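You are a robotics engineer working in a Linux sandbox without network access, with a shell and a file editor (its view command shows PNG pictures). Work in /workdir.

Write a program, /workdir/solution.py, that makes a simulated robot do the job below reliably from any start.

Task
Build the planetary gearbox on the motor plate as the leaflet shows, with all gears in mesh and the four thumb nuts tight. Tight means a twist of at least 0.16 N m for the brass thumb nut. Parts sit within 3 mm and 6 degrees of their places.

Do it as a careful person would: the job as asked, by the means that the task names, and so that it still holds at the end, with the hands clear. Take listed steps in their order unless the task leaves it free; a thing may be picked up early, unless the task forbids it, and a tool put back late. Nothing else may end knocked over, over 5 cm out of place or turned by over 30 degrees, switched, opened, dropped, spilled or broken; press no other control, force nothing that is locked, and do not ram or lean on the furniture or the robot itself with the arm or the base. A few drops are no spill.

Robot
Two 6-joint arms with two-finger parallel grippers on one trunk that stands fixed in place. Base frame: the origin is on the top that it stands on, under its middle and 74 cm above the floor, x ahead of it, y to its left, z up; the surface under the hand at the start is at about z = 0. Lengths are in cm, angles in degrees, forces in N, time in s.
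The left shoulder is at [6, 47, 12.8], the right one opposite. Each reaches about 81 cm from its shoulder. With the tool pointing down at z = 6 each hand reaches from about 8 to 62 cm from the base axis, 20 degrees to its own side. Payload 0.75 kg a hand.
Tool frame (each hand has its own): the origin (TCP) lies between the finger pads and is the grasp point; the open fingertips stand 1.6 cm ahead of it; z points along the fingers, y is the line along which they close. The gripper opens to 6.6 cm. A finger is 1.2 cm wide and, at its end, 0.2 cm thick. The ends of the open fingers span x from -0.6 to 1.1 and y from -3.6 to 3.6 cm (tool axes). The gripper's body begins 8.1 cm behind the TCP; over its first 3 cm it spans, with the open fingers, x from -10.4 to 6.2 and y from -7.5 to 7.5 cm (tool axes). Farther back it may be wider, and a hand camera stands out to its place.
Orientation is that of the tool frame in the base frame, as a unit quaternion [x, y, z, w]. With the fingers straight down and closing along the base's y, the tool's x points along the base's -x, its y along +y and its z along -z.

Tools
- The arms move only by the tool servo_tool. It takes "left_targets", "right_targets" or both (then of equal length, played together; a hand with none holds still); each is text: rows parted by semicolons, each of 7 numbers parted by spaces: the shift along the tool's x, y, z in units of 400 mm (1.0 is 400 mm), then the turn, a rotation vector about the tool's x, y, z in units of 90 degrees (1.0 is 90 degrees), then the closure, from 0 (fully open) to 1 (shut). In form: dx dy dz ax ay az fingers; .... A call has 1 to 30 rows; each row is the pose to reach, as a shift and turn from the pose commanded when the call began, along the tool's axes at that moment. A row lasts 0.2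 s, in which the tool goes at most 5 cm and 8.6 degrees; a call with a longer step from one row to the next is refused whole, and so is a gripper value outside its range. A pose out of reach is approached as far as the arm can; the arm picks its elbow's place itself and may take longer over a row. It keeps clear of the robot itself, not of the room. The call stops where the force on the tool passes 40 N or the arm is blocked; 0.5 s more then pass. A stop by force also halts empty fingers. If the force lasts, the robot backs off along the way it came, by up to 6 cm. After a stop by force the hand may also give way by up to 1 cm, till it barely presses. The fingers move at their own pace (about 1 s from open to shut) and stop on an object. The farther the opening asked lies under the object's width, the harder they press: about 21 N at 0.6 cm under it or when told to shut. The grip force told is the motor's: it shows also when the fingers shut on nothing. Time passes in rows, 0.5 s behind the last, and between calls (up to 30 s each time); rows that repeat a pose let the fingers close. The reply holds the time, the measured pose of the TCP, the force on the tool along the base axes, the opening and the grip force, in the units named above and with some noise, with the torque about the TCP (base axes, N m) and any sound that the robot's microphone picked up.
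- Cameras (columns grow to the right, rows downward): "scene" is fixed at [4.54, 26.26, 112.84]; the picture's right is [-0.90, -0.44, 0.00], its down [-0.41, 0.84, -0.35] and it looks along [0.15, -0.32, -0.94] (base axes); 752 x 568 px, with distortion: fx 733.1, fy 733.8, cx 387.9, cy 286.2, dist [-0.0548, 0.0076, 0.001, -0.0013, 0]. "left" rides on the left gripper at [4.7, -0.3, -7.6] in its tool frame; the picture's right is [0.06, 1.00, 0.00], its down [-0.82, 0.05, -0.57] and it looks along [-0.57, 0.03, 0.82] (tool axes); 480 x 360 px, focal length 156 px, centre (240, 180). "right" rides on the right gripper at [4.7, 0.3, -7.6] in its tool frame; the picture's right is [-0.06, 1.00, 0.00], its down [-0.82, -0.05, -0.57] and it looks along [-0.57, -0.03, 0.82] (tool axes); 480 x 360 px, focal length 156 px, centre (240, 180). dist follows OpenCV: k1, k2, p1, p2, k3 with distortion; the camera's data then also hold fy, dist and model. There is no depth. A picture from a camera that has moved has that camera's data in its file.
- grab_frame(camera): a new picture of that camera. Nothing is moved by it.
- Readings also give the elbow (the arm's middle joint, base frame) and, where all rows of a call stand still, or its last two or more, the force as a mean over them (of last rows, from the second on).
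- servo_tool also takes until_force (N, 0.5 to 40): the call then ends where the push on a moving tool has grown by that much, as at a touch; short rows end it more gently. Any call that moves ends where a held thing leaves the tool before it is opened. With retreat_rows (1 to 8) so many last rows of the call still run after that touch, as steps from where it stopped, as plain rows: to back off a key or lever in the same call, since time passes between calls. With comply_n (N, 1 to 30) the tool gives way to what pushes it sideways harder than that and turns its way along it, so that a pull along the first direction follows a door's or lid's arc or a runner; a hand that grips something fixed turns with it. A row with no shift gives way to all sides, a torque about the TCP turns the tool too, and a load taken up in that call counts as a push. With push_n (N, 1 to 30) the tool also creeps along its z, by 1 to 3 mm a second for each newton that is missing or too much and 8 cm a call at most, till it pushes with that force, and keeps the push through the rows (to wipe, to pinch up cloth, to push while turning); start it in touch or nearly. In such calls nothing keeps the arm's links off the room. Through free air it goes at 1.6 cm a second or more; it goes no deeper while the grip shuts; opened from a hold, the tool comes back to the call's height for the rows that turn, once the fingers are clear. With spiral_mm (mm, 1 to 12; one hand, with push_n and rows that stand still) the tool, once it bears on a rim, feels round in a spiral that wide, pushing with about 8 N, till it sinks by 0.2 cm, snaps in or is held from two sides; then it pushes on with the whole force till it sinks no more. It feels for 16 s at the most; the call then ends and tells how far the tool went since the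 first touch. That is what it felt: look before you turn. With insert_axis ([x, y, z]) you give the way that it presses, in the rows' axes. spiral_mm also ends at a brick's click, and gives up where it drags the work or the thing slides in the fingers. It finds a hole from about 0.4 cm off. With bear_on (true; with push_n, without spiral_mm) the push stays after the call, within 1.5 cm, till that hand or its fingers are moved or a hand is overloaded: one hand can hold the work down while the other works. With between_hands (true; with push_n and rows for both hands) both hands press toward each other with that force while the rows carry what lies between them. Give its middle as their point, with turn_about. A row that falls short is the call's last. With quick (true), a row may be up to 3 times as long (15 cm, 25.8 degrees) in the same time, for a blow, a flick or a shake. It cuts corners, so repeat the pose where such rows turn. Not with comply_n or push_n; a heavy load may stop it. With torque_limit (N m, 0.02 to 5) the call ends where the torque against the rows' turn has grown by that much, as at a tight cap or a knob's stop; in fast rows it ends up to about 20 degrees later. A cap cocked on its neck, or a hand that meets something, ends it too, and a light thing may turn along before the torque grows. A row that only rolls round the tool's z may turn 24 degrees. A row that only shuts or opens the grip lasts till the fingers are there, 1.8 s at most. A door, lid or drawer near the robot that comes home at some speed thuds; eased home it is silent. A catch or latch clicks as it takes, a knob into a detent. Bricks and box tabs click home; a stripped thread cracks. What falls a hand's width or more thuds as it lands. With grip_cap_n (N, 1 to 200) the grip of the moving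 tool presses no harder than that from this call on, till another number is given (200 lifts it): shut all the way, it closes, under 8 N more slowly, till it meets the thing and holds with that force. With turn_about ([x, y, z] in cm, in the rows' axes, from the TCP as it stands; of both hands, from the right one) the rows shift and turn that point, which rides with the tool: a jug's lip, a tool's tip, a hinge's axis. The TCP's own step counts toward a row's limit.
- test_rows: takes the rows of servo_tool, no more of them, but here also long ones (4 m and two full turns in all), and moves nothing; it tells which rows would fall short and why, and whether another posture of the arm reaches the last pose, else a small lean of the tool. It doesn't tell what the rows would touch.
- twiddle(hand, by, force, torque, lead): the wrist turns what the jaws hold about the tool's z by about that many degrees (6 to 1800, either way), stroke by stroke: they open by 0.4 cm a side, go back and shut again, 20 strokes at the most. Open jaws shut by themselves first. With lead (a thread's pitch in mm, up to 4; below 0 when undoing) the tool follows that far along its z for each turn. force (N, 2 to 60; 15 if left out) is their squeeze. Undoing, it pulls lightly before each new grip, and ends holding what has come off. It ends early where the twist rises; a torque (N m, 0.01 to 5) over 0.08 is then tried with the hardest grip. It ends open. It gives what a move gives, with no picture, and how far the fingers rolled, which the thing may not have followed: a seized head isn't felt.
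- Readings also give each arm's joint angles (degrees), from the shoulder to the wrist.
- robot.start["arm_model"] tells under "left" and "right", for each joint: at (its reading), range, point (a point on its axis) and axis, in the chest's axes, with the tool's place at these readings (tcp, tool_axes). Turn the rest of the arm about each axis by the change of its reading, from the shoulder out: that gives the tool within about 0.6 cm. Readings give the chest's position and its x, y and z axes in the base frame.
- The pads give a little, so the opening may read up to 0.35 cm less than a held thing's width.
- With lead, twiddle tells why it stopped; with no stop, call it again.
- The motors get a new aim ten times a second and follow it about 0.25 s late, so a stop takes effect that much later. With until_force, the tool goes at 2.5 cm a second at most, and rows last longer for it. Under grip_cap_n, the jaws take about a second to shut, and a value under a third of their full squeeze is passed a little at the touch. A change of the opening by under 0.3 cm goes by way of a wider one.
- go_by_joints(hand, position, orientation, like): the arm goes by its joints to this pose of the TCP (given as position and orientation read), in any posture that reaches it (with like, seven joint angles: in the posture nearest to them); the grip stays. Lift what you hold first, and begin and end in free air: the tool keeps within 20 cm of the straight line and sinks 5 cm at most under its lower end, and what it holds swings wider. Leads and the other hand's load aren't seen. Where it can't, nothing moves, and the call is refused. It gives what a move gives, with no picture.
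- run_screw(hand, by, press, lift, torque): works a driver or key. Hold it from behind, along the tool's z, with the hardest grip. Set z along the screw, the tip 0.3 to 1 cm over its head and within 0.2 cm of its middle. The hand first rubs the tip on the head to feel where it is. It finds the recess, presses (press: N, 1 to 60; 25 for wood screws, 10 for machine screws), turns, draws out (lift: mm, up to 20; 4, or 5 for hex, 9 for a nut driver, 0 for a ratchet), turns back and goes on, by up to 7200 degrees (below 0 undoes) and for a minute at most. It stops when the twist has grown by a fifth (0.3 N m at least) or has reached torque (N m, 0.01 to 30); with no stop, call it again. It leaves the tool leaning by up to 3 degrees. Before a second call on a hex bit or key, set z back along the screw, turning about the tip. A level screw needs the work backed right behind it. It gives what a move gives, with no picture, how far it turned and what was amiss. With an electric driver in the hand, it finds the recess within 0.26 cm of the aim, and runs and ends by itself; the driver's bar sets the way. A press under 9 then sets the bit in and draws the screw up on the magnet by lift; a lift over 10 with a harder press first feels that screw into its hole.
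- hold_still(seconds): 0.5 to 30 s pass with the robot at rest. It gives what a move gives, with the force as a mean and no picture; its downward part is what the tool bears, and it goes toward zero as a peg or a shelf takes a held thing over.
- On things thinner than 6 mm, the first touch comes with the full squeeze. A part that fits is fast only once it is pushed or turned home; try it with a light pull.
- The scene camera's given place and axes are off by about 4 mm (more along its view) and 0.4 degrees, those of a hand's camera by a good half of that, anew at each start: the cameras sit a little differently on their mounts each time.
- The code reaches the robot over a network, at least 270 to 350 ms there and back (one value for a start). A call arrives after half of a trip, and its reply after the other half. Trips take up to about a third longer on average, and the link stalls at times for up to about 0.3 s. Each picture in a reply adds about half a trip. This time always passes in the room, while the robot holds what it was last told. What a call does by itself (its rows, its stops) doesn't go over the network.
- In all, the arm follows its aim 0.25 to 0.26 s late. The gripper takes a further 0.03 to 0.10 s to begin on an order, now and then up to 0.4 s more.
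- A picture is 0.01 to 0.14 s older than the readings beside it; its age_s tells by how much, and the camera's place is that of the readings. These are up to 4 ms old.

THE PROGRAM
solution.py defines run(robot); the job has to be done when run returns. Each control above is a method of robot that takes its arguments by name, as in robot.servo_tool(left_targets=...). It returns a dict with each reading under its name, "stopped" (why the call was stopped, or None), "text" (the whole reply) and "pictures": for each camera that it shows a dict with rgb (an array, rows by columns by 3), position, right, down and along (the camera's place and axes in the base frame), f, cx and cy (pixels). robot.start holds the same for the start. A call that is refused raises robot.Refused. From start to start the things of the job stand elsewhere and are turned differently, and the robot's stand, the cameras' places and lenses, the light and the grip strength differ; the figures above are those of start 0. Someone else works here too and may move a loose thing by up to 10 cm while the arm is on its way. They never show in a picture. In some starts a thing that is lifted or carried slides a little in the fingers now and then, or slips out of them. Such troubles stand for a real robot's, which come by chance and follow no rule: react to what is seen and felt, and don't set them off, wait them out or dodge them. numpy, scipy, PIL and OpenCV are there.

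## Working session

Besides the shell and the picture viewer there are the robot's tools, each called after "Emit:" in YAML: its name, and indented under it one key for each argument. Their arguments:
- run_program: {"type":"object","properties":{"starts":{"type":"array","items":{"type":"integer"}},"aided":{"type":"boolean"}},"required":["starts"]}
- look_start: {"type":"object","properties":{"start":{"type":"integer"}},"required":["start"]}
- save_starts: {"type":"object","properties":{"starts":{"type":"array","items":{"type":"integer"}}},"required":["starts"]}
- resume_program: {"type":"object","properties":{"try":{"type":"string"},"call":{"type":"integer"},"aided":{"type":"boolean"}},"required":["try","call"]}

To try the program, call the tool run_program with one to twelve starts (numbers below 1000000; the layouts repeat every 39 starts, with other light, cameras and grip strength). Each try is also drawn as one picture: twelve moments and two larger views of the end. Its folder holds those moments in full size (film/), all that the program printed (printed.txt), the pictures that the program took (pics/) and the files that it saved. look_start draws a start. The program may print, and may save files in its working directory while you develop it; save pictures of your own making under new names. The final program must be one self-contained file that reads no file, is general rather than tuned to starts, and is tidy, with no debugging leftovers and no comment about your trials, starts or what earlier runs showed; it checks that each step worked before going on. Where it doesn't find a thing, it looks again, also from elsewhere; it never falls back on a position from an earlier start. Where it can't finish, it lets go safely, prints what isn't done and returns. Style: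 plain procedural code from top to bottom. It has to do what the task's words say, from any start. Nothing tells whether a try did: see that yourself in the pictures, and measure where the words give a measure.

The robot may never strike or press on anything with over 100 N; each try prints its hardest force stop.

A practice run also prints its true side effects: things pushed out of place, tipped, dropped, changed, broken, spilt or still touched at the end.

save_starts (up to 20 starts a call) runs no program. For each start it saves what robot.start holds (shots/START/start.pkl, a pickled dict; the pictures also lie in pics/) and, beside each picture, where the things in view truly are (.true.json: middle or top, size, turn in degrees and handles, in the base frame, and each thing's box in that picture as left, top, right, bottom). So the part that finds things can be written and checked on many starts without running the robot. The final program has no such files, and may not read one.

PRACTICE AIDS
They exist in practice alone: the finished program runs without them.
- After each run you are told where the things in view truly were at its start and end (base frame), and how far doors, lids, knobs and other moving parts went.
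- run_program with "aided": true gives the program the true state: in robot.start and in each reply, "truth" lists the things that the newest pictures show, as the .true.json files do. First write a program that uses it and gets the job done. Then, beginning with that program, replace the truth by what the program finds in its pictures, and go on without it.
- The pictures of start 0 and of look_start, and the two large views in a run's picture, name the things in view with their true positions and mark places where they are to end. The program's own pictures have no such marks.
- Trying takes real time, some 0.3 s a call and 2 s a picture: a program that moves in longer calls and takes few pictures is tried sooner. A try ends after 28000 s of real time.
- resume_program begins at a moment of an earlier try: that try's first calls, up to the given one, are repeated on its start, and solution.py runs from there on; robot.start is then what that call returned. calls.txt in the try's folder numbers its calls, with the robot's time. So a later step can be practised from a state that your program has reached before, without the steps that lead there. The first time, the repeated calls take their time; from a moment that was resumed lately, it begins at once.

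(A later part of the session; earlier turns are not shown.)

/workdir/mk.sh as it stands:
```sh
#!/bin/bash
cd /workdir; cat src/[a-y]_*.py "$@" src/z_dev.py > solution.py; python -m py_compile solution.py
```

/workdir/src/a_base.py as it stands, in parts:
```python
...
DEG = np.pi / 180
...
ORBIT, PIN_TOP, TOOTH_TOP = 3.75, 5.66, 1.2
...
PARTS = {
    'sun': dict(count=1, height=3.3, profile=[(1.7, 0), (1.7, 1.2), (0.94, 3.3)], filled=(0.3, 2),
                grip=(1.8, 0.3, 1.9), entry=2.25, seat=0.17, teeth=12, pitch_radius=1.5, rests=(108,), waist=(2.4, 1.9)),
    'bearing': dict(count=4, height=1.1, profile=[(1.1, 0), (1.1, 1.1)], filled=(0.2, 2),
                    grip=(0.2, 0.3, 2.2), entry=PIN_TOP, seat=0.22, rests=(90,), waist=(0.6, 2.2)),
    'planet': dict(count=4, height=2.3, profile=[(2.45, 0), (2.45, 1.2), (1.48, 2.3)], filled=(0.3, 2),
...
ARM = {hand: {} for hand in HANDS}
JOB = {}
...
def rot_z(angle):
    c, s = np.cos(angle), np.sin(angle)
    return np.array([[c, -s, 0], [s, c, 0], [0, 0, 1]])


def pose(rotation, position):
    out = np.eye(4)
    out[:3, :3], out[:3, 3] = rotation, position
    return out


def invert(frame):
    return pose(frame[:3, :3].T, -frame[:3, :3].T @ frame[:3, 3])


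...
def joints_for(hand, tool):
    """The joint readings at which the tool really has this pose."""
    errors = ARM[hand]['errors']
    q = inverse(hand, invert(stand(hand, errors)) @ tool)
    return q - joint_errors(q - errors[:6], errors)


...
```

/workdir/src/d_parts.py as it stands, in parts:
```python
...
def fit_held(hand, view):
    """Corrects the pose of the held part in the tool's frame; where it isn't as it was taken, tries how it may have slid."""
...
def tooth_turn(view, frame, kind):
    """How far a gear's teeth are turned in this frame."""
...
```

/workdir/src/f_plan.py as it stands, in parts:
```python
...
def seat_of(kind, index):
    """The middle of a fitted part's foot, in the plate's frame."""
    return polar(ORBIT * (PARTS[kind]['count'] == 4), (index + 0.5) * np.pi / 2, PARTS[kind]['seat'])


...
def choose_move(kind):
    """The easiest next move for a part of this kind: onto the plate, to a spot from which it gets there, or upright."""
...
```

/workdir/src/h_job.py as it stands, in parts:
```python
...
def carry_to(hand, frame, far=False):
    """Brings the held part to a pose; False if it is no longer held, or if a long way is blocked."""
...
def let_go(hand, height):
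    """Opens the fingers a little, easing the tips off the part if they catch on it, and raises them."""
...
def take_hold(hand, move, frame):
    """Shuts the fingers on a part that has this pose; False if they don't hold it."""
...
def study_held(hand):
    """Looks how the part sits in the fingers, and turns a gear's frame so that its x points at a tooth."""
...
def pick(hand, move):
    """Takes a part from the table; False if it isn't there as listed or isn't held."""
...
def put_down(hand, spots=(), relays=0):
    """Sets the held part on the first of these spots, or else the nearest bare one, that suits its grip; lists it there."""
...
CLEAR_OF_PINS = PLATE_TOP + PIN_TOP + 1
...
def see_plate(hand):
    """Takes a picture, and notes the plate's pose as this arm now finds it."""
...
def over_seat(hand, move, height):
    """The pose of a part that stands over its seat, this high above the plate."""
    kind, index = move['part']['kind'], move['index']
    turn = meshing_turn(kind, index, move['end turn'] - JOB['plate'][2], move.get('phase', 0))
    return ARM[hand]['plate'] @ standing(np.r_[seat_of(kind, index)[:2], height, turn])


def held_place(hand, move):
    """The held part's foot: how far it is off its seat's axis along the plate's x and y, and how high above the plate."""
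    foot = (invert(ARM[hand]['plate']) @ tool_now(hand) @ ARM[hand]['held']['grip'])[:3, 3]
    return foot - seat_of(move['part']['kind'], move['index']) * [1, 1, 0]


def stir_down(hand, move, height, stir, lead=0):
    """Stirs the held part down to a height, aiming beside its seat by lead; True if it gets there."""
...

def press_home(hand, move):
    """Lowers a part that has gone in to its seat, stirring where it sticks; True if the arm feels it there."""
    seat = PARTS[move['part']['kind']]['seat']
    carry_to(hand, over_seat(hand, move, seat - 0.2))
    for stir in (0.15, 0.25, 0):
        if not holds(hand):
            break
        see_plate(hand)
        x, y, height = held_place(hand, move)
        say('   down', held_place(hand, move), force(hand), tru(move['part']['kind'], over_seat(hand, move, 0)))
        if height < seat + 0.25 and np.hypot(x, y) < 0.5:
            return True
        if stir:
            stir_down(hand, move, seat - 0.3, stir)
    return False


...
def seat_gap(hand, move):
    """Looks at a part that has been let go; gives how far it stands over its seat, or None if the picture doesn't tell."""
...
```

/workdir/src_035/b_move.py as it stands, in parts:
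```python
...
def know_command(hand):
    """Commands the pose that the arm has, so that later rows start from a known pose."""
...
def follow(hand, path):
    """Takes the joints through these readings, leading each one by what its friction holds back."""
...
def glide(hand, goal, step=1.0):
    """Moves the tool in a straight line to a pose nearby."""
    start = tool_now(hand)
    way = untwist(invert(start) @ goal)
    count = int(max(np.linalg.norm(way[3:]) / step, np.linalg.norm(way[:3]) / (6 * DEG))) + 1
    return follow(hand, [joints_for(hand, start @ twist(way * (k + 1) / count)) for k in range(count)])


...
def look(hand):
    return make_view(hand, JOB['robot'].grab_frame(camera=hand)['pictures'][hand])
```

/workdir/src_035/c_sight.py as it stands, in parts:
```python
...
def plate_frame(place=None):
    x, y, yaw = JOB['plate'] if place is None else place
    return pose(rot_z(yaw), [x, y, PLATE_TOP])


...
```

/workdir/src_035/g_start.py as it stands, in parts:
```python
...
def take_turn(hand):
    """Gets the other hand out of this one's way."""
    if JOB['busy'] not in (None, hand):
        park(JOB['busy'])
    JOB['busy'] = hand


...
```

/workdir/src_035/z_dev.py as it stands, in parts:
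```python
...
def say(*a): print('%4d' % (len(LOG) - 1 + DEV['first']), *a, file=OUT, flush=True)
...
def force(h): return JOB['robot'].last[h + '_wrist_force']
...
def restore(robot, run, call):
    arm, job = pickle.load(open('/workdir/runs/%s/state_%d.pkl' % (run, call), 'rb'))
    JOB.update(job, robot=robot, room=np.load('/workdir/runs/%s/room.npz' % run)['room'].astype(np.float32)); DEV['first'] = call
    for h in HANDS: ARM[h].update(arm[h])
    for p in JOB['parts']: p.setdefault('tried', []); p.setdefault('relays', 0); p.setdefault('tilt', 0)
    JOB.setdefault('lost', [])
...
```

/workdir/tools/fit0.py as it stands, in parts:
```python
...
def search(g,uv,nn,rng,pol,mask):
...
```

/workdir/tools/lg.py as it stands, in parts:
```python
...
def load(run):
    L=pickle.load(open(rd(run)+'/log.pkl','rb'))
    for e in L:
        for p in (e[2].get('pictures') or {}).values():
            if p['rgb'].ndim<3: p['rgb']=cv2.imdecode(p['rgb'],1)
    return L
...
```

View /workdir/view/a.png

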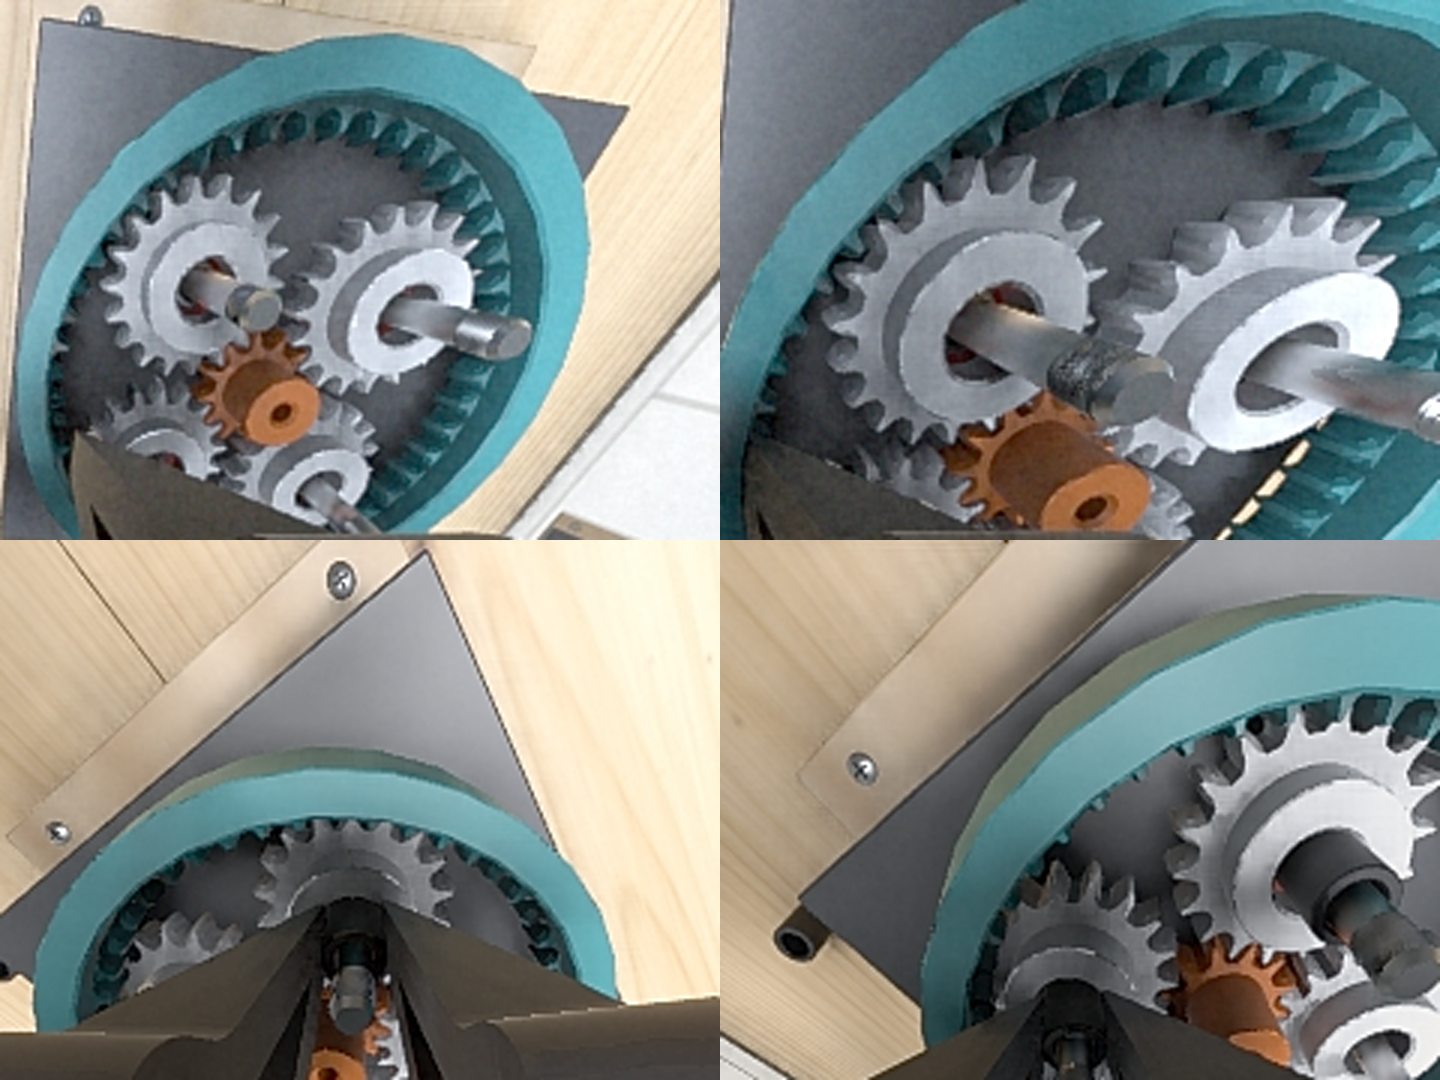

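```bash
cd /workdir; python - <<'E'
import glob,re,os
calls=[l.split() for l in open('runs/038_start109/calls.txt')]
g=[int(c[0]) for c in calls if c[-1]=='grab_frame']
p=sorted(int(os.path.basename(f)[:3]) for f in glob.glob('runs/038_start109/pics/*.png'))[3:]
print(len(g),len(p)); print([(a,b) for a,b in zip(p,g) if 285<a<345])
E
sed -n '251,297p' runs/038_start109/calls.txt | tr '\n' '|'; cat runs/038_start109/pics/309_left.json; for d in runs/03[35]_*; do grep -A16 "MOVE ring" $d/trace.txt | grep -E "held|above|worked|down|seated|RETRY" | tail -5 | cut -c6-75 | tr '\n' '|' | sed 's/  */ /g; s/TRUE \[[^]]*\] yaw [-0-9.]* //g' ; echo; done | head -24
```

```text
176 176
[(288, 247), (292, 251), (294, 253), (297, 256), (300, 258), (303, 261), (306, 264), (309, 267), (312, 270), (314, 272), (318, 275), (320, 277), (322, 279), (325, 282), (328, 285), (330, 287), (333, 290), (336, 292), (339, 295), (342, 298), (344, 300)]
251 474.8 s grab_frame|252 477.2 s servo_tool|253 477.5 s grab_frame|254 479.5 s servo_tool|255 481.1 s servo_tool|256 481.4 s grab_frame|257 484.8 s servo_tool|258 485.1 s grab_frame|259 486.9 s servo_tool|260 488.7 s servo_tool|261 489.0 s grab_frame|262 493.2 s servo_tool|263 494.6 s servo_tool|264 494.9 s grab_frame|265 497.6 s servo_tool|266 499.4 s servo_tool|267 499.7 s grab_frame|268 502.1 s servo_tool|269 503.8 s servo_tool|270 504.1 s grab_frame|271 506.2 s servo_tool|272 506.6 s grab_frame|273 510.8 s servo_tool|274 512.2 s servo_tool|275 512.5 s grab_frame|276 516.4 s servo_tool|277 516.7 s grab_frame|278 520.6 s servo_tool|279 520.9 s grab_frame|280 523.5 s servo_tool|281 525.4 s servo_tool|282 525.7 s grab_frame|283 527.9 s servo_tool|284 529.6 s servo_tool|285 529.9 s grab_frame|286 531.7 s servo_tool|287 532.0 s grab_frame|288 535.9 s servo_tool|289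 537.1 s servo_tool|290 537.4 s grab_frame|291 541.2 s servo_tool|292 541.6 s grab_frame|293 544.3 s servo_tool|294 546.1 s servo_tool|295 546.4 s grab_frame|296 551.9 s servo_tool|297 555.8 s servo_tool|{"position": [21.35, 9.56, 22.15], "right": [0.9924, 0.1224, -0.0129], "down": [0.1086, -0.8211, 0.5604], "along": [0.0579, -0.5575, -0.8282], "f": 156.5, "cx": 240.0, "cy": 180.0, "age_s": 0.044} worked [-0.04 0.11 0.81] 0.85 [-1.1, 1.7, 0.4]| down [-0.12 -0.16 0.62] [1.4, -5.3, 4.4] TRUE [33.4, 0.0] yaw -9.0| worked [-0.1 -0.2 0.41] -0.3 [-2.2, 4.2, 6.9]| down [-0.1 -0.15 0.39] [-2.2, 4.2, 6.9] TRUE [33.4, 0.0] yaw -9.0| worked [-0.08 -0.02 -0.04] -0.3 [-1.3, 1.9, 2.2]|
 held [-0.1 0.85 -0. -0.03 -0.01 -0.01] 0.58 0.78| above [-0.11 -0.03 2.24] tilt 1 z 7.9| worked [-0.15 -0.05 0.89] 0.85 [-0.6, 1.4, 1.7]| down [-0.09 -0.06 -0.17] [1.2, -6.0, 1.0] TRUE [28.4, 5.0] yaw -172| seated [-0.06 0.01 -0.01] 0.77 tilt 0 |
 held [-0.74 -0.28 -0. 0.09 -0.01 -0.05] 0.69 0.76| above [-0.08 0.19 2.16] tilt 2 z 7.8| worked [0.04 0.06 0.7 ] 0.85 [-2.5, 2.3, -0.9]| down [ 0.02 0. -0.2 ] [3.9, -7.0, 0.4] TRUE [33.5, -5.0] yaw -96| seated [-0.01 0.06 0.03] 0.78 tilt 0 |
 held [ 0.34 -0.13 -0. -0.01 -0. -0.02] 0.55 0.74| above [-0.08 0.08 2.36] tilt 1 z 8.0| worked [-0.06 0.09 0.72] 0.85 [1.2, -0.9, 0.0]| down [-0.06 0.05 -0.1 ] [2.1, -5.3, -0.2] TRUE [33.5, 5.0] yaw 5.0| seated [-0.03 0.02 -0.02] 0.72 tilt 0 z 5|
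 held [-0.33 0.31 -0. 0.07 -0.05 -0.07] 0.72 0.82| above [0.13 0.13 1.97] tilt 1 z 7.7| worked [-0.04 0.18 0.29] 0.85 [0.5, 0.5, 0.2]| down [-0.02 0.11 -0.13] [4.2, -7.3, 1.9] TRUE [33.5, -9.9] yaw 44.| seated [ 0.09 0.09 -0.01] 0.79 tilt 0 z|
 held [-0.12 0.59 0. -0.03 -0.02 -0.03] 0.71 0.82| above [-0.04 0.04 2.21] tilt 1 z 7.9| worked [-0.07 0.09 0.61] 0.85 [-0.1, 0.5, -0.1]| down [-0.05 -0.04 -0.01] [2.0, -4.3, 0.8] TRUE [28.4, 10.1] yaw -10| seated [-0.06 0.04 0.03] 0.83 tilt 0|
 held [ 0.05 -0.51 0. 0.2 -0.04 -0.05] 0.49 0.8| above [ 0.02 -0.02 2.33] tilt 1 z 8.1| worked [-0.09 0.03 0.66] 0.85 [-0.7, 1.3, -1.0]| down [ 0.04 0.03 -0.08] [4.2, -3.3, 0.9] TRUE [28.6, 10.0] yaw -68| seated [ 0.08 -0.04 0.01] 0.84 tilt 0 |
 held [-0.59 -0.17 0. 0.08 0.01 -0.04] 0.64 0.75| above [0.07 0.01 2.26] tilt 1 z 8.0| worked [-0.01 0.19 0.59] 0.85 [-1.6, 2.6, -0.2]| down [ 0.07 0.05 -0.19] [3.3, -6.1, -0.3] TRUE [33.5, 0.1] yaw -11| seated [0.05 0.06 0.02] 0.79 tilt 0 z 5|
 held [ 0.5 -0.19 -0. -0.09 0.02 -0.09] 0.6 0.76| above [-0.19 -0.01 2.24] tilt 1 z 7.9| worked [-0.07 0.18 0.55] 0.85 [0.8, -0.6, -0.5]| down [ 0. 0.05 -0.12] [2.0, -5.3, 0.3] TRUE [28.5, 5.1] yaw -34.| seated [0.01 0.07 0.01] 0.79 tilt 0 z 5.|
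 held [ 0.18 -0.85 0. -0.1 0.06 0.08] 0.83 0.76| above [0.02 0.09 2.41] tilt 1 z 7.9| worked [-0.12 0.15 0.53] 0.85 [-2.3, 2.8, -1.0]| down [ 0.05 -0.09 0.11] [2.6, -4.1, 2.4] TRUE [33.6, -0.1] yaw -8.| seated [ 0.04 -0.05 0.11] 0.95 tilt 0 z|
 held [ 0.2 0.07 -0. -0.02 0. -0.1 ] 0.49 0.76| above [-0.03 0.14 1.88] tilt 1 z 7.6| worked [-0.13 0.04 0.7 ] 0.85 [-2.5, 5.3, -1.0]| down [-0.15 0.03 -0.03] [2.8, -5.2, 0.7] TRUE [33.3, 0.1] yaw 161.| seated [-0.14 0.03 -0. ] 0.89 tilt 0 z|
 held [-0.03 -0.06 0. -0.06 -0.01 -0.24] 0.59 0.78| above [-0.09 -0.05 2.13] tilt 1 z 7.9| worked [-0.05 0.13 0.61] 0.85 [-1.0, 3.7, -0.9]| down [-0.07 -0.02 -0.03] [3.5, -6.4, 0.9] TRUE [33.4, 0.0] yaw -2.0| seated [-0.04 -0.06 -0. ] 0.78 tilt 0 z|
 held [-0.84 -0.62 0. -0.12 -0.05 -0.13] 0.84 0.75| above [-0.11 0.15 2.15] tilt 2 z 7.8| worked [-0.07 0.07 0.76] 0.85 [-0.1, 1.0, 0.3]| down [-0.01 0.02 -0.21] [2.4, -0.8, 2.1] TRUE [33.4, 20.1] yaw -15| seated [-0.07 0.06 0.05] 0.9 tilt 0 |
 held [-0.75 0.11 0. 0.01 -0.03 -0.11] 0.65 0.79| above [-0.21 0.09 2.25] tilt 1 z 7.9| worked [-0.12 0.02 0.8 ] 0.85 [0.4, 0.6, -0.3]| down [-0.16 0.05 -0.08] [2.8, -2.5, 0.2] TRUE [33.4, 20.1] yaw -10| seated [-0.13 0.09 0.04] 0.78 tilt 0|
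 worked [-0.08 0.08 0.87] 0.85 [-2.7, 4.4, 0.6]| down [-0.02 -0.04 0.88] [0.4, -1.5, 4.3] TRUE [33.4, 0.1] yaw -83.| worked [ 0. -0.08 0.84] -0.3 [-1.6, 3.6, 15.2]| down [ 0. -0.1 0.86] [-1.6, 3.6, 15.2] TRUE [33.4, 0.0] yaw -83| worked [ 0.01 -0.11 0.86] -0.3 [-2.9, 2.5, 13.5]|
 held [-0.75 -0.7 0. 0.11 -0. 0.02] 0.81 0.74| above [0.01 0.04 2.12] tilt 2 z 7.7| worked [-0.02 0.16 0.38] 0.85 [-2.5, 3.5, -1.2]| down [-0. 0.03 -0.17] [4.9, -6.5, 0.0] TRUE [33.5, -5.0] yaw -10| seated [-0.01 0.03 0.05] 0.82 tilt 0|
 held [-0.12 -0.57 0. 0.23 -0.02 -0.04] 0.65 0.79| above [ 0. -0.06 2.17] tilt 1 z 7.8| worked [-0.1 -0.04 0.56] 0.85 [-1.6, -1.8, -0.7]| down [-0.09 0.06 -0.05] [3.5, 5.4, 1.9] TRUE [33.4, -9.9] yaw 38.0| seated [-0.07 0.08 0.05] 0.76 tilt 0 z|
 held [ 0.44 -0.18 0. 0.04 0.02 -0.05] 0.58 0.76| above [-0.03 0.26 2.1 ] tilt 1 z 7.8| worked [-0. 0.05 0.69] 0.85 [-0.7, 2.4, -1.5]| down [-0.02 -0.05 -0.18] [2.5, -6.1, 0.3] | seated [-0.05 0. -0.01] 0.79 tilt 0 z 5|




 held [ 0.32 0.32 0. -0.1 0. -0.06] 0.68 0.76| above [-0.01 0.07 2.14] tilt 1 z 7.9| worked [-0.05 0.02 0.93] 0.85 [0.1, -0.7, 0.2]| down [-0.1 0.03 -0.15] [1.6, -4.8, 0.1] TRUE [28.5, 5.1] yaw -36.| seated [-0.01 0.1 -0.01] 0.83 tilt 0 z|
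 held [-0.11 -0.37 -0. -0.06 0.01 -0.06] 0.57 0.76| above [ 0.07 -0.09 2.26] tilt 1 z 8.0| worked [-0.07 0.15 0.65] 0.85 [-0.1, 1.3, -0.2]| down [-0. 0.08 -0.02] [3.4, -6.1, 0.4] TRUE [33.5, 0.2] yaw 158.| seated [ 0.03 0.12 -0.01] 0.85 tilt 0 z|
```

```bash
cd /workdir; for d in runs/028_* runs/03[3567]_*; do n=$(awk '/MOVE ring/{f=1} /MOVE spacer/{f=0} f' $d/trace.txt | grep -c worked); [ $n -gt 1 ] && { echo == $d; awk '/MOVE ring/{f=1} /MOVE spacer/{f=0} f' $d/trace.txt | grep -E "above|worked|down|seated|RETRY" | cut -c1-120 | sed 's/  */ /g'; }; done; ls runs/039_start109 | grep state | sort -t_ -k2 -n | tail -2
```

```text
== runs/028_start48
 242 above [0.14 1.78] TRUE [33.3, 0.4] yaw 151.0 tilt 2 z 7.5
 243 worked [0.07 0.85] [-0.7, 1.8, 0.7]
 245 down [0.19 0.85] [1.4, -5.5, 5.6] TRUE [33.4, 0.2] yaw 152.0 tilt 1 z 6.8
 246 worked [0.18 0.78] [-3.5, 5.0, 12.3]
 247 down [0.24 0.8 ] [-3.5, 5.0, 12.3] TRUE [33.4, 0.2] yaw 152.0 tilt 1 z 6.7
 248 worked [0.26 0.79] [-3.4, 6.1, 11.5]
 249 down [0.2 0.81] [-3.4, 6.1, 11.5] TRUE [33.4, 0.2] yaw 152.0 tilt 1 z 6.7
 252 seated [-0.02 0.05 -0.05] 0.73 TRUE [33.4, 0.0] yaw 153.0 tilt 0 z 5.8
== runs/028_start56
 280 above [0.07 1.93] TRUE [33.4, 5.0] yaw -116.0 tilt 1 z 7.7
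 281 worked [0.03 0.94] [-0.1, 0.9, -0.2]
 283 down [0.22 0.58] [1.1, -2.4, 3.0] TRUE [33.4, 4.9] yaw -116.0 tilt 6 z 5.7
 284 worked [ 0.11 -0.07] [-0.3, 2.7, 2.5]
 285 down [ 0.08 -0. ] [-0.3, 2.7, 2.5] TRUE [33.5, 4.9] yaw -117.0 tilt 0 z 5.8
 288 seated [-0.04 -0.1 0.02] 0.75 TRUE [33.5, 4.9] yaw -117.0 tilt 0 z 5.8
== runs/033_start53
 251 above [-0.1 0.16 2.26] TRUE [33.4, 0.2] yaw -9.0 tilt 1 z 8.0
 252 worked [-0.04 0.11 0.81] 0.85 [-1.1, 1.7, 0.4]
 254 down [-0.12 -0.16 0.62] [1.4, -5.3, 4.4] TRUE [33.4, 0.0] yaw -9.0 tilt 4 z 6.1
 255 worked [-0.1 -0.2 0.41] -0.3 [-2.2, 4.2, 6.9]
 256 down [-0.1 -0.15 0.39] [-2.2, 4.2, 6.9] TRUE [33.4, 0.0] yaw -9.0 tilt 6 z 5.7
 257 worked [-0.08 -0.02 -0.04] -0.3 [-1.3, 1.9, 2.2]
 258 down [-0.04 -0.04 -0.04] [-1.3, 1.9, 2.2] TRUE [33.4, 0.1] yaw -8.0 tilt 2 z 5.8
 261 seated [-0.04 0.08 0.02] 0.78 TRUE [33.4, 0.1] yaw -8.0 tilt 0 z 5.8
== runs/033_start94
 274 above [0.02 0.01 2.17] TRUE [33.6, 0.3] yaw -10.0 tilt 3 z 7.6
 275 worked [0.04 0.05 0.82] 0.85 [-0.9, 0.6, 0.5]
 277 down [ 0.16 -0.03 0.55] [2.4, -3.2, 4.8] TRUE [33.8, 0.3] yaw -10.0 tilt 3 z 6.3
 278 worked [ 0.09 -0.05 0.29] -0.3 [-2.2, 4.1, 7.0]
 279 down [ 0.09 -0.05 0.31] [-2.2, 4.1, 7.0] TRUE [33.7, 0.3] yaw -10.0 tilt 6 z 5.7
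 280 worked [ 0.07 -0.07 0.29] -0.3 [-3.2, 4.5, 5.8]
 281 down [ 0.07 -0.05 0.27] [-3.2, 4.5, 5.8] TRUE [33.7, 0.2] yaw -10.0 tilt 6 z 5.7
 284 seated [ 0.12 -0.03 0.37] 0.47 TRUE [33.7, 0.2] yaw -10.0 tilt 5 z 5.6
 284 RETRY ring False None 0.27047753684338227
 289 above [0.01 0.28 2.16] TRUE [33.5, 0.6] yaw -6.0 tilt 6 z 7.4
 290 worked [-0.03 0.24 0.57] 0.85 [1.5, -0.7, 0.0]
 292 down [-0.02 0.02 0.35] [2.2, -3.2, 4.1] TRUE [33.5, 0.4] yaw -6.0 tilt 6 z 5.6
 293 worked [ 0.07 -0.05 0.39] -0.3 [-1.1, 4.0, 7.8]
 294 down [ 0.09 -0.06 0.37] [-1.1, 4.0, 7.8] TRUE [33.5, 0.3] yaw -6.0 tilt 6 z 5.6
 295 worked [ 0.1 -0.08 0.37] -0.3 [-1.8, 4.0, 7.5]
 296 down [ 0.09 -0.1 0.39] [-1.8, 4.0, 7.5] TRUE [33.5, 0.3] yaw -6.0 tilt 6 z 5.6
 299 seated [0.13 0.01 0.3 ] 0.43 TRUE [33.7, 0.2] yaw -7.0 tilt 5 z 5.6
 299 RETRY ring False None 0.39261662649484075
 304 above [-0.06 0.03 2.23] TRUE [33.4, 0.3] yaw -8.0 tilt 6 z 7.6
 305 worked [0.02 0.32 0.66] 0.85 [-1.1, 3.0, -0.8]
 307 down [-0.04 -0.04 0.38] [0.6, -4.6, 3.7] TRUE [33.5, 0.3] yaw -8.0 tilt 6 z 5.6
 308 worked [-0. -0.09 0.36] -0.3 [-2.7, 6.1, 8.6]
 309 down [ 0.04 -0.08 0.34] [-2.7, 6.1, 8.6] TRUE [33.5, 0.2] yaw -8.0 tilt 6 z 5.6
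 310 worked [ 0.07 -0.09 0.34] -0.3 [-0.9, 4.7, 6.9]
 311 down [ 0.07 -0.12 0.34] [-0.9, 4.7, 6.9] TRUE [33.5, 0.2] yaw -8.0 tilt 6 z 5.6
 314 seated [0.09 0.03 0.27] 0.42 TRUE [33.6, 0.2] yaw -8.0 tilt 5 z 5.6
 314 RETRY ring False None 0.34493741683224854
 334 above [-0.09 -0.05 2.13] TRUE [33.4, -0.1] yaw -3.0 tilt 1 z 7.9
 335 worked [-0.05 0.13 0.61] 0.85 [-1.0, 3.7, -0.9]
 337 down [-0.07 -0.02 -0.03] [3.5, -6.4, 0.9] TRUE [33.4, 0.0] yaw -2.0 tilt 1 z 5.8
 340 seated [-0.04 -0.06 -0. ] 0.78 TRUE [33.4, -0.1] yaw -2.0 tilt 0 z 5.8
== runs/035_start102
 260 above [-0.15 0.11 2.31] TRUE [33.3, 0.2] yaw -84.0 tilt 3 z 7.8
 261 worked [-0.08 0.08 0.87] 0.85 [-2.7, 4.4, 0.6]
 263 down [-0.02 -0.04 0.88] [0.4, -1.5, 4.3] TRUE [33.4, 0.1] yaw -83.0 tilt 2 z 6.7
 264 worked [ 0. -0.08 0.84] -0.3 [-1.6, 3.6, 15.2]
 265 down [ 0. -0.1 0.86] [-1.6, 3.6, 15.2] TRUE [33.4, 0.0] yaw -83.0 tilt 3 z 6.7
 266 worked [ 0.01 -0.11 0.86] -0.3 [-2.9, 2.5, 13.5]
 267 down [-0.02 -0.1 0.89] [-2.9, 2.5, 13.5] TRUE [33.4, 0.0] yaw -82.0 tilt 3 z 6.7
 270 seated [-0.01 0.06 0.11] 0.51 TRUE [33.4, 0.0] yaw -81.0 tilt 5 z 5.6
 270 RETRY ring False None 0.8924955687452352
 275 above [-0.16 0.1 2.23] TRUE [33.3, 0.3] yaw -83.0 tilt 3 z 7.6
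 276 worked [-0.04 0.05 0.87] 0.85 [0.2, -0.1, 3.1]
 278 down [-0.04 -0.11 0.54] [-1.6, 3.9, 10.8] TRUE [33.4, 0.0] yaw -83.0 tilt 7 z 5.6
 279 worked [-0.01 -0.11 0.55] -0.3 [-2.3, 5.0, 8.7]
 280 down [-0. -0.14 0.55] [-2.3, 5.0, 8.7] TRUE [33.4, 0.0] yaw -82.0 tilt 7 z 5.5
 281 worked [-0.02 -0.14 0.55] -0.3 [-0.6, 0.6, 12.1]
 282 down [-0.05 -0.12 0.54] [-0.6, 0.6, 12.1] TRUE [33.4, 0.0] yaw -82.0 tilt 7 z 5.6
 285 seated [-0. -0.12 0. ] 0.8 TRUE [33.5, -0.1] yaw -82.0 tilt 0 z 5.8
== runs/037_start14
 267 above [-0.05 0.15 2.04] TRUE [33.4, 0.1] yaw -13.0 tilt 1 z 7.7
 268 worked [0.01 0.07 0.83] 0.85 [0.8, -1.0, 2.5]
 270 down [-0.12 -0.18 0.53] [2.6, -6.8, 4.2] TRUE [33.3, -0.1] yaw -13.0 tilt 5 z 5.8
 271 worked [-0.1 -0.21 0.44] -0.3 [-2.1, 4.1, 7.3]
 272 down [-0.1 -0.23 0.45] [-2.1, 4.1, 7.3] TRUE [33.3, -0.1] yaw -13.0 tilt 6 z 5.8
 273 worked [-0.1 -0.24 0.43] -0.3 [-2.6, 3.5, 6.8]
 274 down [-0.1 -0.23 0.43] [-2.6, 3.5, 6.8] TRUE [33.4, -0.1] yaw -13.0 tilt 6 z 5.8
 277 seated [0.06 0.1 0.03] 0.77 TRUE [33.6, 0.1] yaw -14.0 tilt 0 z 5.8
state_233.pkl
state_253.pkl
```

```bash
cd /workdir; cat > exp/r2.py <<'E'

def ring_truth():
    t = [t for t in JOB['robot'].truth if t['name'] == 'ring gear']
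    return (t[0]['centre'], t[0]['tilt'], t[0]['yaw']) if t else ([0, 0, 0], -1, 0)
def yaws():
    return [t['yaw'] for t in sorted((t for t in JOB['robot'].truth if t['name'] in ('sun gear', 'planet gear')), key=lambda t: (t['name'], round(t['centre'][0] / 2), t['centre'][1]))]
def rock(hand, move, height, phases):
    path = []
    for a, b in zip(phases, phases[1:]):
        for phase in np.linspace(a, b, int(abs(b - a) / 0.25) + 1)[1:]:
            path.append(joints_for(hand, over_seat(hand, dict(move, phase=move['phase'] + phase), height) @ invert(ARM[hand]['held']['grip'])))
    follow(hand, path)
def main(robot):
    restore(robot, '039_start109', 253)
    rng = np.random.default_rng(0)
    move = choose_move('ring'); hand = move['key'][0]; take_turn(hand)
    pick(hand, move)
    ARM[hand]['plate'] = plate_frame()
    carry_to(hand, over_seat(hand, move, PIN_TOP + 2), True)
    fit_held(hand, see_plate(hand))
    carry_to(hand, over_seat(hand, move, PIN_TOP + 1))
    for cycle in range(40):
        move['phase'] = rng.uniform(-0.5, 0.5)
        if not carry_to(hand, over_seat(hand, move, 2.35)): break
        view = see_plate(hand); fit_held(hand, view)
        JOB['sun turn'] = tooth_turn(view, pose(np.eye(3), seat_of('sun', 0)), 'sun')
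        say('CYCLE', cycle, round(move['phase'], 2), ring_truth(), yaws())
        sunk = stir_down(hand, move, 0.85, 0.25)
        carry_to(hand, over_seat(hand, move, -0.2))
        look(hand)
        say('DOWN', held_place(hand, move), ring_truth(), yaws(), force(hand))
        if ring_truth()[0][2] > 7.2:
            rock(hand, move, -0.1, [0, 1.25, -1.25, 0])
            look(hand)
            say('ROCKED', held_place(hand, move), ring_truth(), yaws(), force(hand))
    put_down(hand)
E
./mk.sh exp/r2.py
```

```text
(no output)
```

Emit:
resume_program:
  try: "039_start109"
  call: 253
  aided: true

```text
start 109: the program ran to its end; ended at 944 s after 277 calls; force stops 0; side effects: none; picture: runs/040_start109/film.png
truly, at the start (base frame, cm): sun gear middle [39.2, -25.8, 1.7], turned 25.0 degrees; planet bearing middle [22.8, -8.4, 0.6], turned 141.0 degrees; planet gear middle [10.7, 8.6, 1.2], turned -155.0 degrees; pin spacer middle [39.4, -21.0, 1.3], turned -56.0 degrees; planet bearing middle [45.4, 2.0, 0.6], turned -73.0 degrees; planet gear middle [26.7, -16.2, 1.2], turned -121.0 degrees; pin spacer middle [6.2, -20.9, 1.3], turned 96.0 degrees; planet bearing middle [46.0, -15.2, 0.6], turned -172.0 degrees; planet gear middle [13.6, -6.8, 1.2], turned 77.0 degrees; pin spacer middle [39.9, -1.4, 1.3], turned -178.0 degrees; planet bearing middle [39.7, 16.9, 0.6], turned 52.0 degrees; planet gear middle [54.1, -24.0, 1.2], turned -75.0 degrees; pin spacer middle [10.5, -21.7, 1.3], turned 40.0 degrees; ring gear middle [21.5, 25.1, 1.2], turned -98.0 degrees; cross brace middle [47.2, 39.7, 0.5], turned -94.0 degrees; brass thumb nut middle [31.3, 49.3, 0.9], turned -60.0 degrees
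truly, at the end (base frame, cm): sun gear middle [28.5, 5.0, 7.6], turned -148.0 degrees; planet gear middle [25.9, 2.4, 7.1], turned 82.0 degrees; pin spacer middle [39.4, -21.0, 1.3], turned -56.0 degrees; planet gear middle [25.9, 7.6, 7.1], turned 12.0 degrees; pin spacer middle [6.2, -20.9, 1.3], turned 96.0 degrees; planet gear middle [31.2, 2.4, 7.1], turned 36.0 degrees; pin spacer middle [39.9, -1.4, 1.3], turned -178.0 degrees; planet bearing middle [25.9, 7.6, 6.5], turned -17.0 degrees; planet gear middle [31.0, 7.7, 7.1], turned 145.0 degrees; pin spacer middle [10.5, -21.7, 1.3], turned 40.0 degrees; ring gear middle [35.0, 26.9, 1.2], turned -74.0 degrees; cross brace middle [47.2, 39.7, 0.5], turned -94.0 degrees; brass thumb nut middle [3.2, 27.2, 0.9], turned 99.0 degrees; brass thumb nut middle [8.3, 20.7, 0.9], turned 102.0 degrees; brass thumb nut middle [19.0, 42.2, 0.9], turned 30.0 degrees; clamp nut middle [22.0, -49.0, 8.4], turned -90.0 degrees
```

```bash
cd /workdir; cat > tools/rg.py <<'E'
import re,sys
out=''
for l in open('/workdir/runs/%s/trace.txt'%sys.argv[1]):
    m=re.search(r'\(\[([-\d.]+), ([-\d.]+), ([-\d.]+)\], (-?\d+), ([-\d.]+)\) \[(.*?)\]',l)
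    if 'worked' in l: out+=' w%s'%l.split(']')[0].split()[-1]
    if not m: continue
    w=l.split()[1]
    if w=='CYCLE': out+='\n%s %s t%s'%(l.split()[2],l.split()[3],m[4])
    else: out+=' | %s h%s z%s t%s'%(w[0],l.split(']')[0].split()[-1],m[3],m[4])
print(out)
E
python tools/rg.py 040_start109; grep -E "Error|!!" runs/040_start109/trace.txt | head
```

```text
0 0.14 t1 w0.74 | D h-0.1 z7.0 t0
1 -0.23 t1 w0.9 | D h0.2 z7.7 t4 | R h-0.07 z7.0 t0
2 -0.46 t1 w0.89 | D h-0.11 z7.0 t0
3 -0.48 t1 w0.78 | D h-0.15 z7.0 t0
4 0.31 t0 w0.99 | D h0.79 z7.9 t3 | R h-0.01 z7.1 t1
5 0.41 t2 w0.83 | D h-0.11 z7.0 t0
6 0.11 t1 w0.81 | D h-0.16 z7.0 t0
7 0.23 t1 w0.69 | D h-0.16 z7.0 t0
8 0.04 t1 w0.69 | D h-0.1 z7.0 t0
9 0.44 t1 w0.9 | D h0.87 z8.1 t1 | R h-0.04 z7.1 t1
10 0.32 t1 w0.72 | D h-0.06 z7.1 t1
11 -0.5 t1 w0.98 | D h0.79 z8.2 t2 | R h0.01 z7.1 t1
12 0.36 t2 w0.93 | D h0.86 z8.1 t1 | R h0.15 z7.4 t3
13 -0.47 t3 w1.03 | D h0.41 z7.6 t4 | R h0.18 z7.4 t3
14 0.23 t4 w0.97 | D h0.29 z7.9 t8 | R h0.29 z7.6 t5
15 -0.32 t6 w0.78 | D h0.12 z7.3 t2 | R h-0.04 z7.1 t1
16 0.36 t1 w0.97 | D h0.92 z8.1 t1 | R h0.15 z7.3 t3
17 0.04 t3 w1.04 | D h0.04 z7.6 t5 | R h0.17 z7.4 t3
18 -0.2 t4 w1.04 | D h0.23 z7.8 t4 | R h0.05 z7.3 t2
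19 -0.08 t2 w0.9 | D h-0.13 z7.7 t6 | R h-0. z7.1 t1
20 -0.47 t1 w0.94 | D h0.29 z7.8 t4 | R h-0.07 z7.1 t0
21 -0.38 t1 w0.68 | D h-0.04 z7.1 t0
22 0.17 t1 w0.93 | D h0.87 z8.1 t1 | R h0.24 z7.6 t5
23 0.15 t5 w1.07 | D h0.09 z7.8 t5 | R h0.07 z7.5 t3
24 0.12 t2 w0.89 | D h0.16 z7.5 t3 | R h-0.04 z7.2 t2
25 -0.12 t2 w0.82 | D h-0.04 z7.2 t1
26 0.5 t1 w0.91 | D h0.41 z7.8 t7 | R h-0.11 z7.1 t0
27 0.48 t0 w0.72 | D h-0.11 z7.0 t0
28 0.19 t0 w0.84 | D h-0.14 z7.0 t0
29 0.15 t1 w0.78 | D h-0.09 z7.0 t0
30 0.19 t1 w0.71 | D h-0.14 z7.1 t0
31 -0.11 t1 w0.68 | D h-0.11 z7.0 t0
32 -0.36 t1 w0.82 | D h-0.13 z7.0 t0
33 0.22 t1 w0.99 | D h0.68 z7.8 t3 | R h0.25 z7.5 t4
34 0.03 t5 w0.74 | D h0.17 z7.4 t3 | R h-0.06 z7.1 t0
35 -0.19 t1 w0.76 | D h-0.13 z7.0 t0
36 -0.01 t1 w0.8 | D h-0.08 z7.1 t1
37 0.39 t1 w0.87 | D h-0.05 z7.0 t0
38 0.43 t1 w0.68 | D h-0.11 z7.0 t0
39 -0.14 t0 w0.88 | D h0.29 z7.8 t3 | R h-0.08 z7.0 t0
```

```bash
cd /workdir; python - <<'E'
import re
p='src/h_job.py'; s=open(p).read()
s=s.replace('''def press_home(hand, move):
    """Lowers a part that has gone in to its seat, stirring where it sticks; True if the arm feels it there."""
    seat = PARTS[move['part']['kind']]['seat']
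    carry_to(hand, over_seat(hand, move, seat - 0.2))
''','''def rock_down(hand, move):
    """Lowers the ring while turning it to and fro by more than a tooth, so that every planet finds a gap."""
    shares, grip = np.linspace(0, 1, 41)[1:], ARM[hand]['held']['grip']
    frames = [over_seat(hand, move, max(0.8 - 1.4 * share, -0.1)) @ pose(rot_z(10 * DEG * np.sin(4 * np.pi * share)), 0) for share in shares]
    follow(hand, [joints_for(hand, frame @ invert(grip)) for frame in frames])


def press_home(hand, move):
    """Lowers a part that has gone in to its seat, stirring where it sticks; True if the arm feels it there."""
    seat = PARTS[move['part']['kind']]['seat']
    if move['part']['kind'] == 'ring':
        rock_down(hand, move)
    carry_to(hand, over_seat(hand, move, seat - 0.2))
''')
open(p,'w').write(s)
E
cat > exp/r3.py <<'E'

def ring_truth():
    t = [t for t in JOB['robot'].truth if t['name'] == 'ring gear']
    return (t[0]['centre'], t[0]['tilt'], t[0]['yaw']) if t else ([0, 0, 0], -1, 0)
def yaws():
    return [t['yaw'] for t in sorted((t for t in JOB['robot'].truth if t['name'] in ('sun gear', 'planet gear')), key=lambda t: (t['name'], round(t['centre'][0] / 2), t['centre'][1]))]
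def main(robot):
    restore(robot, '039_start109', 253)
    rng = np.random.default_rng(1)
    move = choose_move('ring'); hand = move['key'][0]; take_turn(hand)
    pick(hand, move)
    ARM[hand]['plate'] = plate_frame()
    carry_to(hand, over_seat(hand, move, PIN_TOP + 2), True)
    fit_held(hand, see_plate(hand))
    carry_to(hand, over_seat(hand, move, PIN_TOP + 1))
    for cycle in range(40):
        move['phase'] = rng.uniform(-0.5, 0.5)
        if not carry_to(hand, over_seat(hand, move, 2.35)): break
        view = see_plate(hand); fit_held(hand, view)
        JOB['sun turn'] = tooth_turn(view, pose(np.eye(3), seat_of('sun', 0)), 'sun')
        say('CYCLE', cycle, round(move['phase'], 2), ring_truth(), yaws())
        sunk = stir_down(hand, move, 0.85, 0.25)
        felt = press_home(hand, move)
        say('DOWN', ring_truth(), yaws(), held_place(hand, move))
        let_go(hand, CLEAR_OF_PINS)
        gap = seat_gap(hand, move)
        say('FREE', ring_truth(), yaws(), [0, gap and round(gap, 2)])
        know_command(hand)
        frame = over_seat(hand, move, 0)
        glide(hand, frame @ move['hold'])
        if not take_hold(hand, move, frame): break
        study_held(hand)
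    put_down(hand)
E
./mk.sh exp/r3.py; sed -i "s/l.split(']')\[0\].split()\[-1\],m\[3\]/l.strip().strip(']').split()[-1],m[3]/" tools/rg.py
```

```text
(no output)
```

Emit:
resume_program:
  try: "039_start109"
  call: 253
  aided: true

```text
start 109: the program ran to its end; ended at 794 s after 167 calls; force stops 0; side effects: none; picture: runs/041_start109/film.png
truly, at the start (base frame, cm): sun gear middle [39.2, -25.8, 1.7], turned 25.0 degrees; planet bearing middle [22.8, -8.4, 0.6], turned 141.0 degrees; planet gear middle [10.7, 8.6, 1.2], turned -155.0 degrees; pin spacer middle [39.4, -21.0, 1.3], turned -56.0 degrees; planet bearing middle [45.4, 2.0, 0.6], turned -73.0 degrees; planet gear middle [26.7, -16.2, 1.2], turned -121.0 degrees; pin spacer middle [6.2, -20.9, 1.3], turned 96.0 degrees; planet bearing middle [46.0, -15.2, 0.6], turned -172.0 degrees; planet gear middle [13.6, -6.8, 1.2], turned 77.0 degrees; pin spacer middle [39.9, -1.4, 1.3], turned -178.0 degrees; planet bearing middle [39.7, 16.9, 0.6], turned 52.0 degrees; planet gear middle [54.1, -24.0, 1.2], turned -75.0 degrees; pin spacer middle [10.5, -21.7, 1.3], turned 40.0 degrees; ring gear middle [21.5, 25.1, 1.2], turned -98.0 degrees; cross brace middle [47.2, 39.7, 0.5], turned -94.0 degrees; brass thumb nut middle [31.3, 49.3, 0.9], turned -60.0 degrees
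truly, at the end (base frame, cm): sun gear middle [28.5, 5.0, 7.6], turned 156.0 degrees; planet gear middle [25.9, 2.3, 7.1], turned 124.0 degrees; pin spacer middle [39.4, -21.0, 1.3], turned -56.0 degrees; planet gear middle [25.8, 7.6, 7.1], turned 53.0 degrees; pin spacer middle [6.2, -20.9, 1.3], turned 96.0 degrees; planet gear middle [31.1, 2.5, 7.4], turned 76.0 degrees; pin spacer middle [39.9, -1.4, 1.3], turned -178.0 degrees; planet bearing middle [25.8, 7.6, 6.5], turned 146.0 degrees; planet gear middle [31.2, 7.6, 7.1], turned 176.0 degrees; pin spacer middle [10.5, -21.7, 1.3], turned 40.0 degrees; ring gear middle [28.4, 5.0, 7.9], turned -122.0 degrees; cross brace middle [47.2, 39.7, 0.5], turned -94.0 degrees; brass thumb nut middle [31.3, 49.3, 0.9], turned -60.0 degrees; brass thumb nut middle [3.2, 27.2, 0.9], turned 99.0 degrees; brass thumb nut middle [8.3, 20.7, 0.9], turned 102.0 degrees; brass thumb nut middle [19.0, 42.2, 0.9], turned 30.0 degrees
```

```bash
cd /workdir; python tools/rg.py 041_start109; grep -E "Error|!!" runs/041_start109/trace.txt | head; grep seated runs/041_start109/trace.txt | sed 's/.*\] \([01]\.[0-9]*\) TRUE.*/\1/' | tr '\n' ' '
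```

```text
0 0.01 t1 w0.73 | D h-0.12 z7.0 t0 | F hnp.float64(-0.01) z7.0 t0
1 0.45 t1 w0.97 | D h-0.12 z7.0 t0 | F hnp.float64(-0.01) z7.0 t0
2 -0.36 t1 w0.94 | D h-0.16 z7.0 t0 | F hnp.float64(0.01) z7.0 t0
3 0.45 t2 w0.94 | D h-0.07 z7.1 t0 | F hnp.float64(0.0) z7.0 t0
4 -0.19 t1 w0.94 | D h-0.16 z7.0 t0 | F hnp.float64(-0.01) z7.0 t0
5 -0.08 t1 w0.82 | D h-0.16 z7.0 t0 | F hnp.float64(-0.02) z7.0 t0
6 0.33 t2 w0.75 | D h-0.16 z7.0 t0 | F hnp.float64(0.0) z7.0 t0
7 -0.09 t1 w0.85 | D h-0.16 z7.0 t0 | F hnp.float64(-0.02) z7.0 t0
8 0.05 t1 w0.66 | D h-0.19 z7.0 t0 | F hnp.float64(-0.0) z7.0 t0
9 -0.47 t1 w0.87 | D h-0.09 z7.0 t0 | F hnp.float64(-0.02) z7.0 t0
10 0.25 t1 w0.95 | D h-0.02 z7.1 t1 | F hnp.float64(0.15) z7.1 t1
0.81 0.85 0.84 0.79 0.84 0.86 0.86 0.89 0.82 0.77 0.69 
```

```bash
cd /workdir; tail -22 runs/041_start109/trace.txt | cut -c1-190; tail -8 runs/041_start109/calls.txt | tr '\n' '|'; python - <<'E'
import pickle
L=pickle.load(open('/workdir/runs/041_start109/log.pkl','rb'))
print(len(L))
for i in range(len(L)-12,len(L)):
    r=L[i][2]; print(i,L[i][0],r.get('left_grip_width'),r.get('left_position'),r.get('left_wrist_force'),r.get('stopped'))
E
```

```text
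 393    held [ 0.3   0.22  0.   -0.09  0.02 -0.04] 0.53 0.82
 393 CYCLE 9 -0.47 ([28.5, 5.0, 9.3], 1, -124.0) [129.0, 60.0, 81.0, -168.0, 143.0]
 394    worked [-0.07  0.08  0.87] 0.85 [-1.6, 3.5, 0.3]
 399    plate [ 0.06  0.03  0.02  0.06 -0.06  0.02] 1 0.93 44
 399    down [ 0.07 -0.07 -0.09] [1.3, -1.3, 9.9] TRUE [28.6, 5.0] yaw -124.0 tilt 0 z 5.8
 399 DOWN ([28.6, 5.0, 7.0], 0, -124.0) [121.0, 49.0, 71.0, 179.0, 160.0] [ 0.07 -0.07 -0.09]
 402    plate [ 0.03 -0.09 -0.01  0.09 -0.1  -0.05] 3 0.95 92
 402    seated [ 0.08  0.03 -0.02] 0.77 TRUE [28.6, 5.0] yaw -124.0 tilt 0 z 5.8
 402 FREE ([28.6, 5.0, 7.0], 0, -124.0) [121.0, 49.0, 71.0, 179.0, 160.0] [0, np.float64(-0.02)]
 405    held [ 1.76 -0.4  -0.   -0.01  0.1  -0.26] 0.42 0.82
 407    plate [ 0.15 -0.1  -0.15  0.1  -0.04 -0.04] 3 0.91 75
 407    held [-1.04  0.85  0.   -0.05  0.09 -0.14] 0.46 0.82
 407 CYCLE 10 0.25 ([28.4, 5.2, 9.1], 1, -120.0) [127.0, 56.0, 84.0, -171.0, 144.0]
 408    worked [-0.1  -0.08  0.95] 0.85 [0.5, 1.3, 3.7]
 413    plate [ 0.1   0.04 -0.    0.06 -0.09  0.02] 1 0.93 44
 413    down [-0.11 -0.29 -0.02] [-0.5, 0.0, 11.5] TRUE [28.4, 5.1] yaw -120.0 tilt 1 z 5.8
 413 DOWN ([28.4, 5.1, 7.1], 1, -120.0) [128.0, 59.0, 81.0, 180.0, 149.0] [-0.11 -0.29 -0.02]
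 416    plate [ 0.08 -0.06 -0.02  0.03 -0.09 -0.05] 2 0.95 81
 416    seated [-0.04  0.07  0.15] 0.69 TRUE [28.4, 5.1] yaw -120.0 tilt 1 z 5.8
 416 FREE ([28.4, 5.1, 7.1], 1, -120.0) [128.0, 59.0, 81.0, 180.0, 149.0] [0, np.float64(0.15)]
 419    held [ 1.06  0.37  0.   -0.08  0.03 -0.02] 0.68 0.82
 420    put [36. 27.  0.] 0.0
413 783.6 s grab_frame|414 785.6 s servo_tool|415 787.5 s servo_tool|416 787.8 s grab_frame|417 790.2 s servo_tool|418 791.9 s servo_tool|419 792.2 s grab_frame|420 794.0 s servo_tool|168
156 servo_tool 0.82 [21.88, 5.63, 9.49] [-1.5, 2.6, 1.1] None
157 servo_tool 0.82 [21.9, 5.67, 9.3] [-2.2, 4.0, 1.5] None
158 servo_tool 0.82 [21.9, 5.65, 9.3] [-1.0, 4.1, 1.3] None
159 servo_tool 0.82 [21.93, 5.57, 9.26] [-0.5, 0.0, 11.5] None
160 grab_frame None None None None
161 servo_tool 1.62 [21.91, 5.59, 9.27] [0.0, 2.8, -0.7] None
162 servo_tool 1.62 [21.83, 5.64, 14.36] [1.1, -1.0, -2.4] None
163 grab_frame None None None None
164 servo_tool 1.62 [21.99, 5.11, 9.19] [-0.3, -0.1, 1.7] None
165 servo_tool 0.82 [21.96, 5.12, 9.14] [-1.2, 0.0, 6.4] None
166 grab_frame None None None None
167 servo_tool 0.0 [22.17, 5.24, 11.66] [0.9, -1.6, -2.1] None
```

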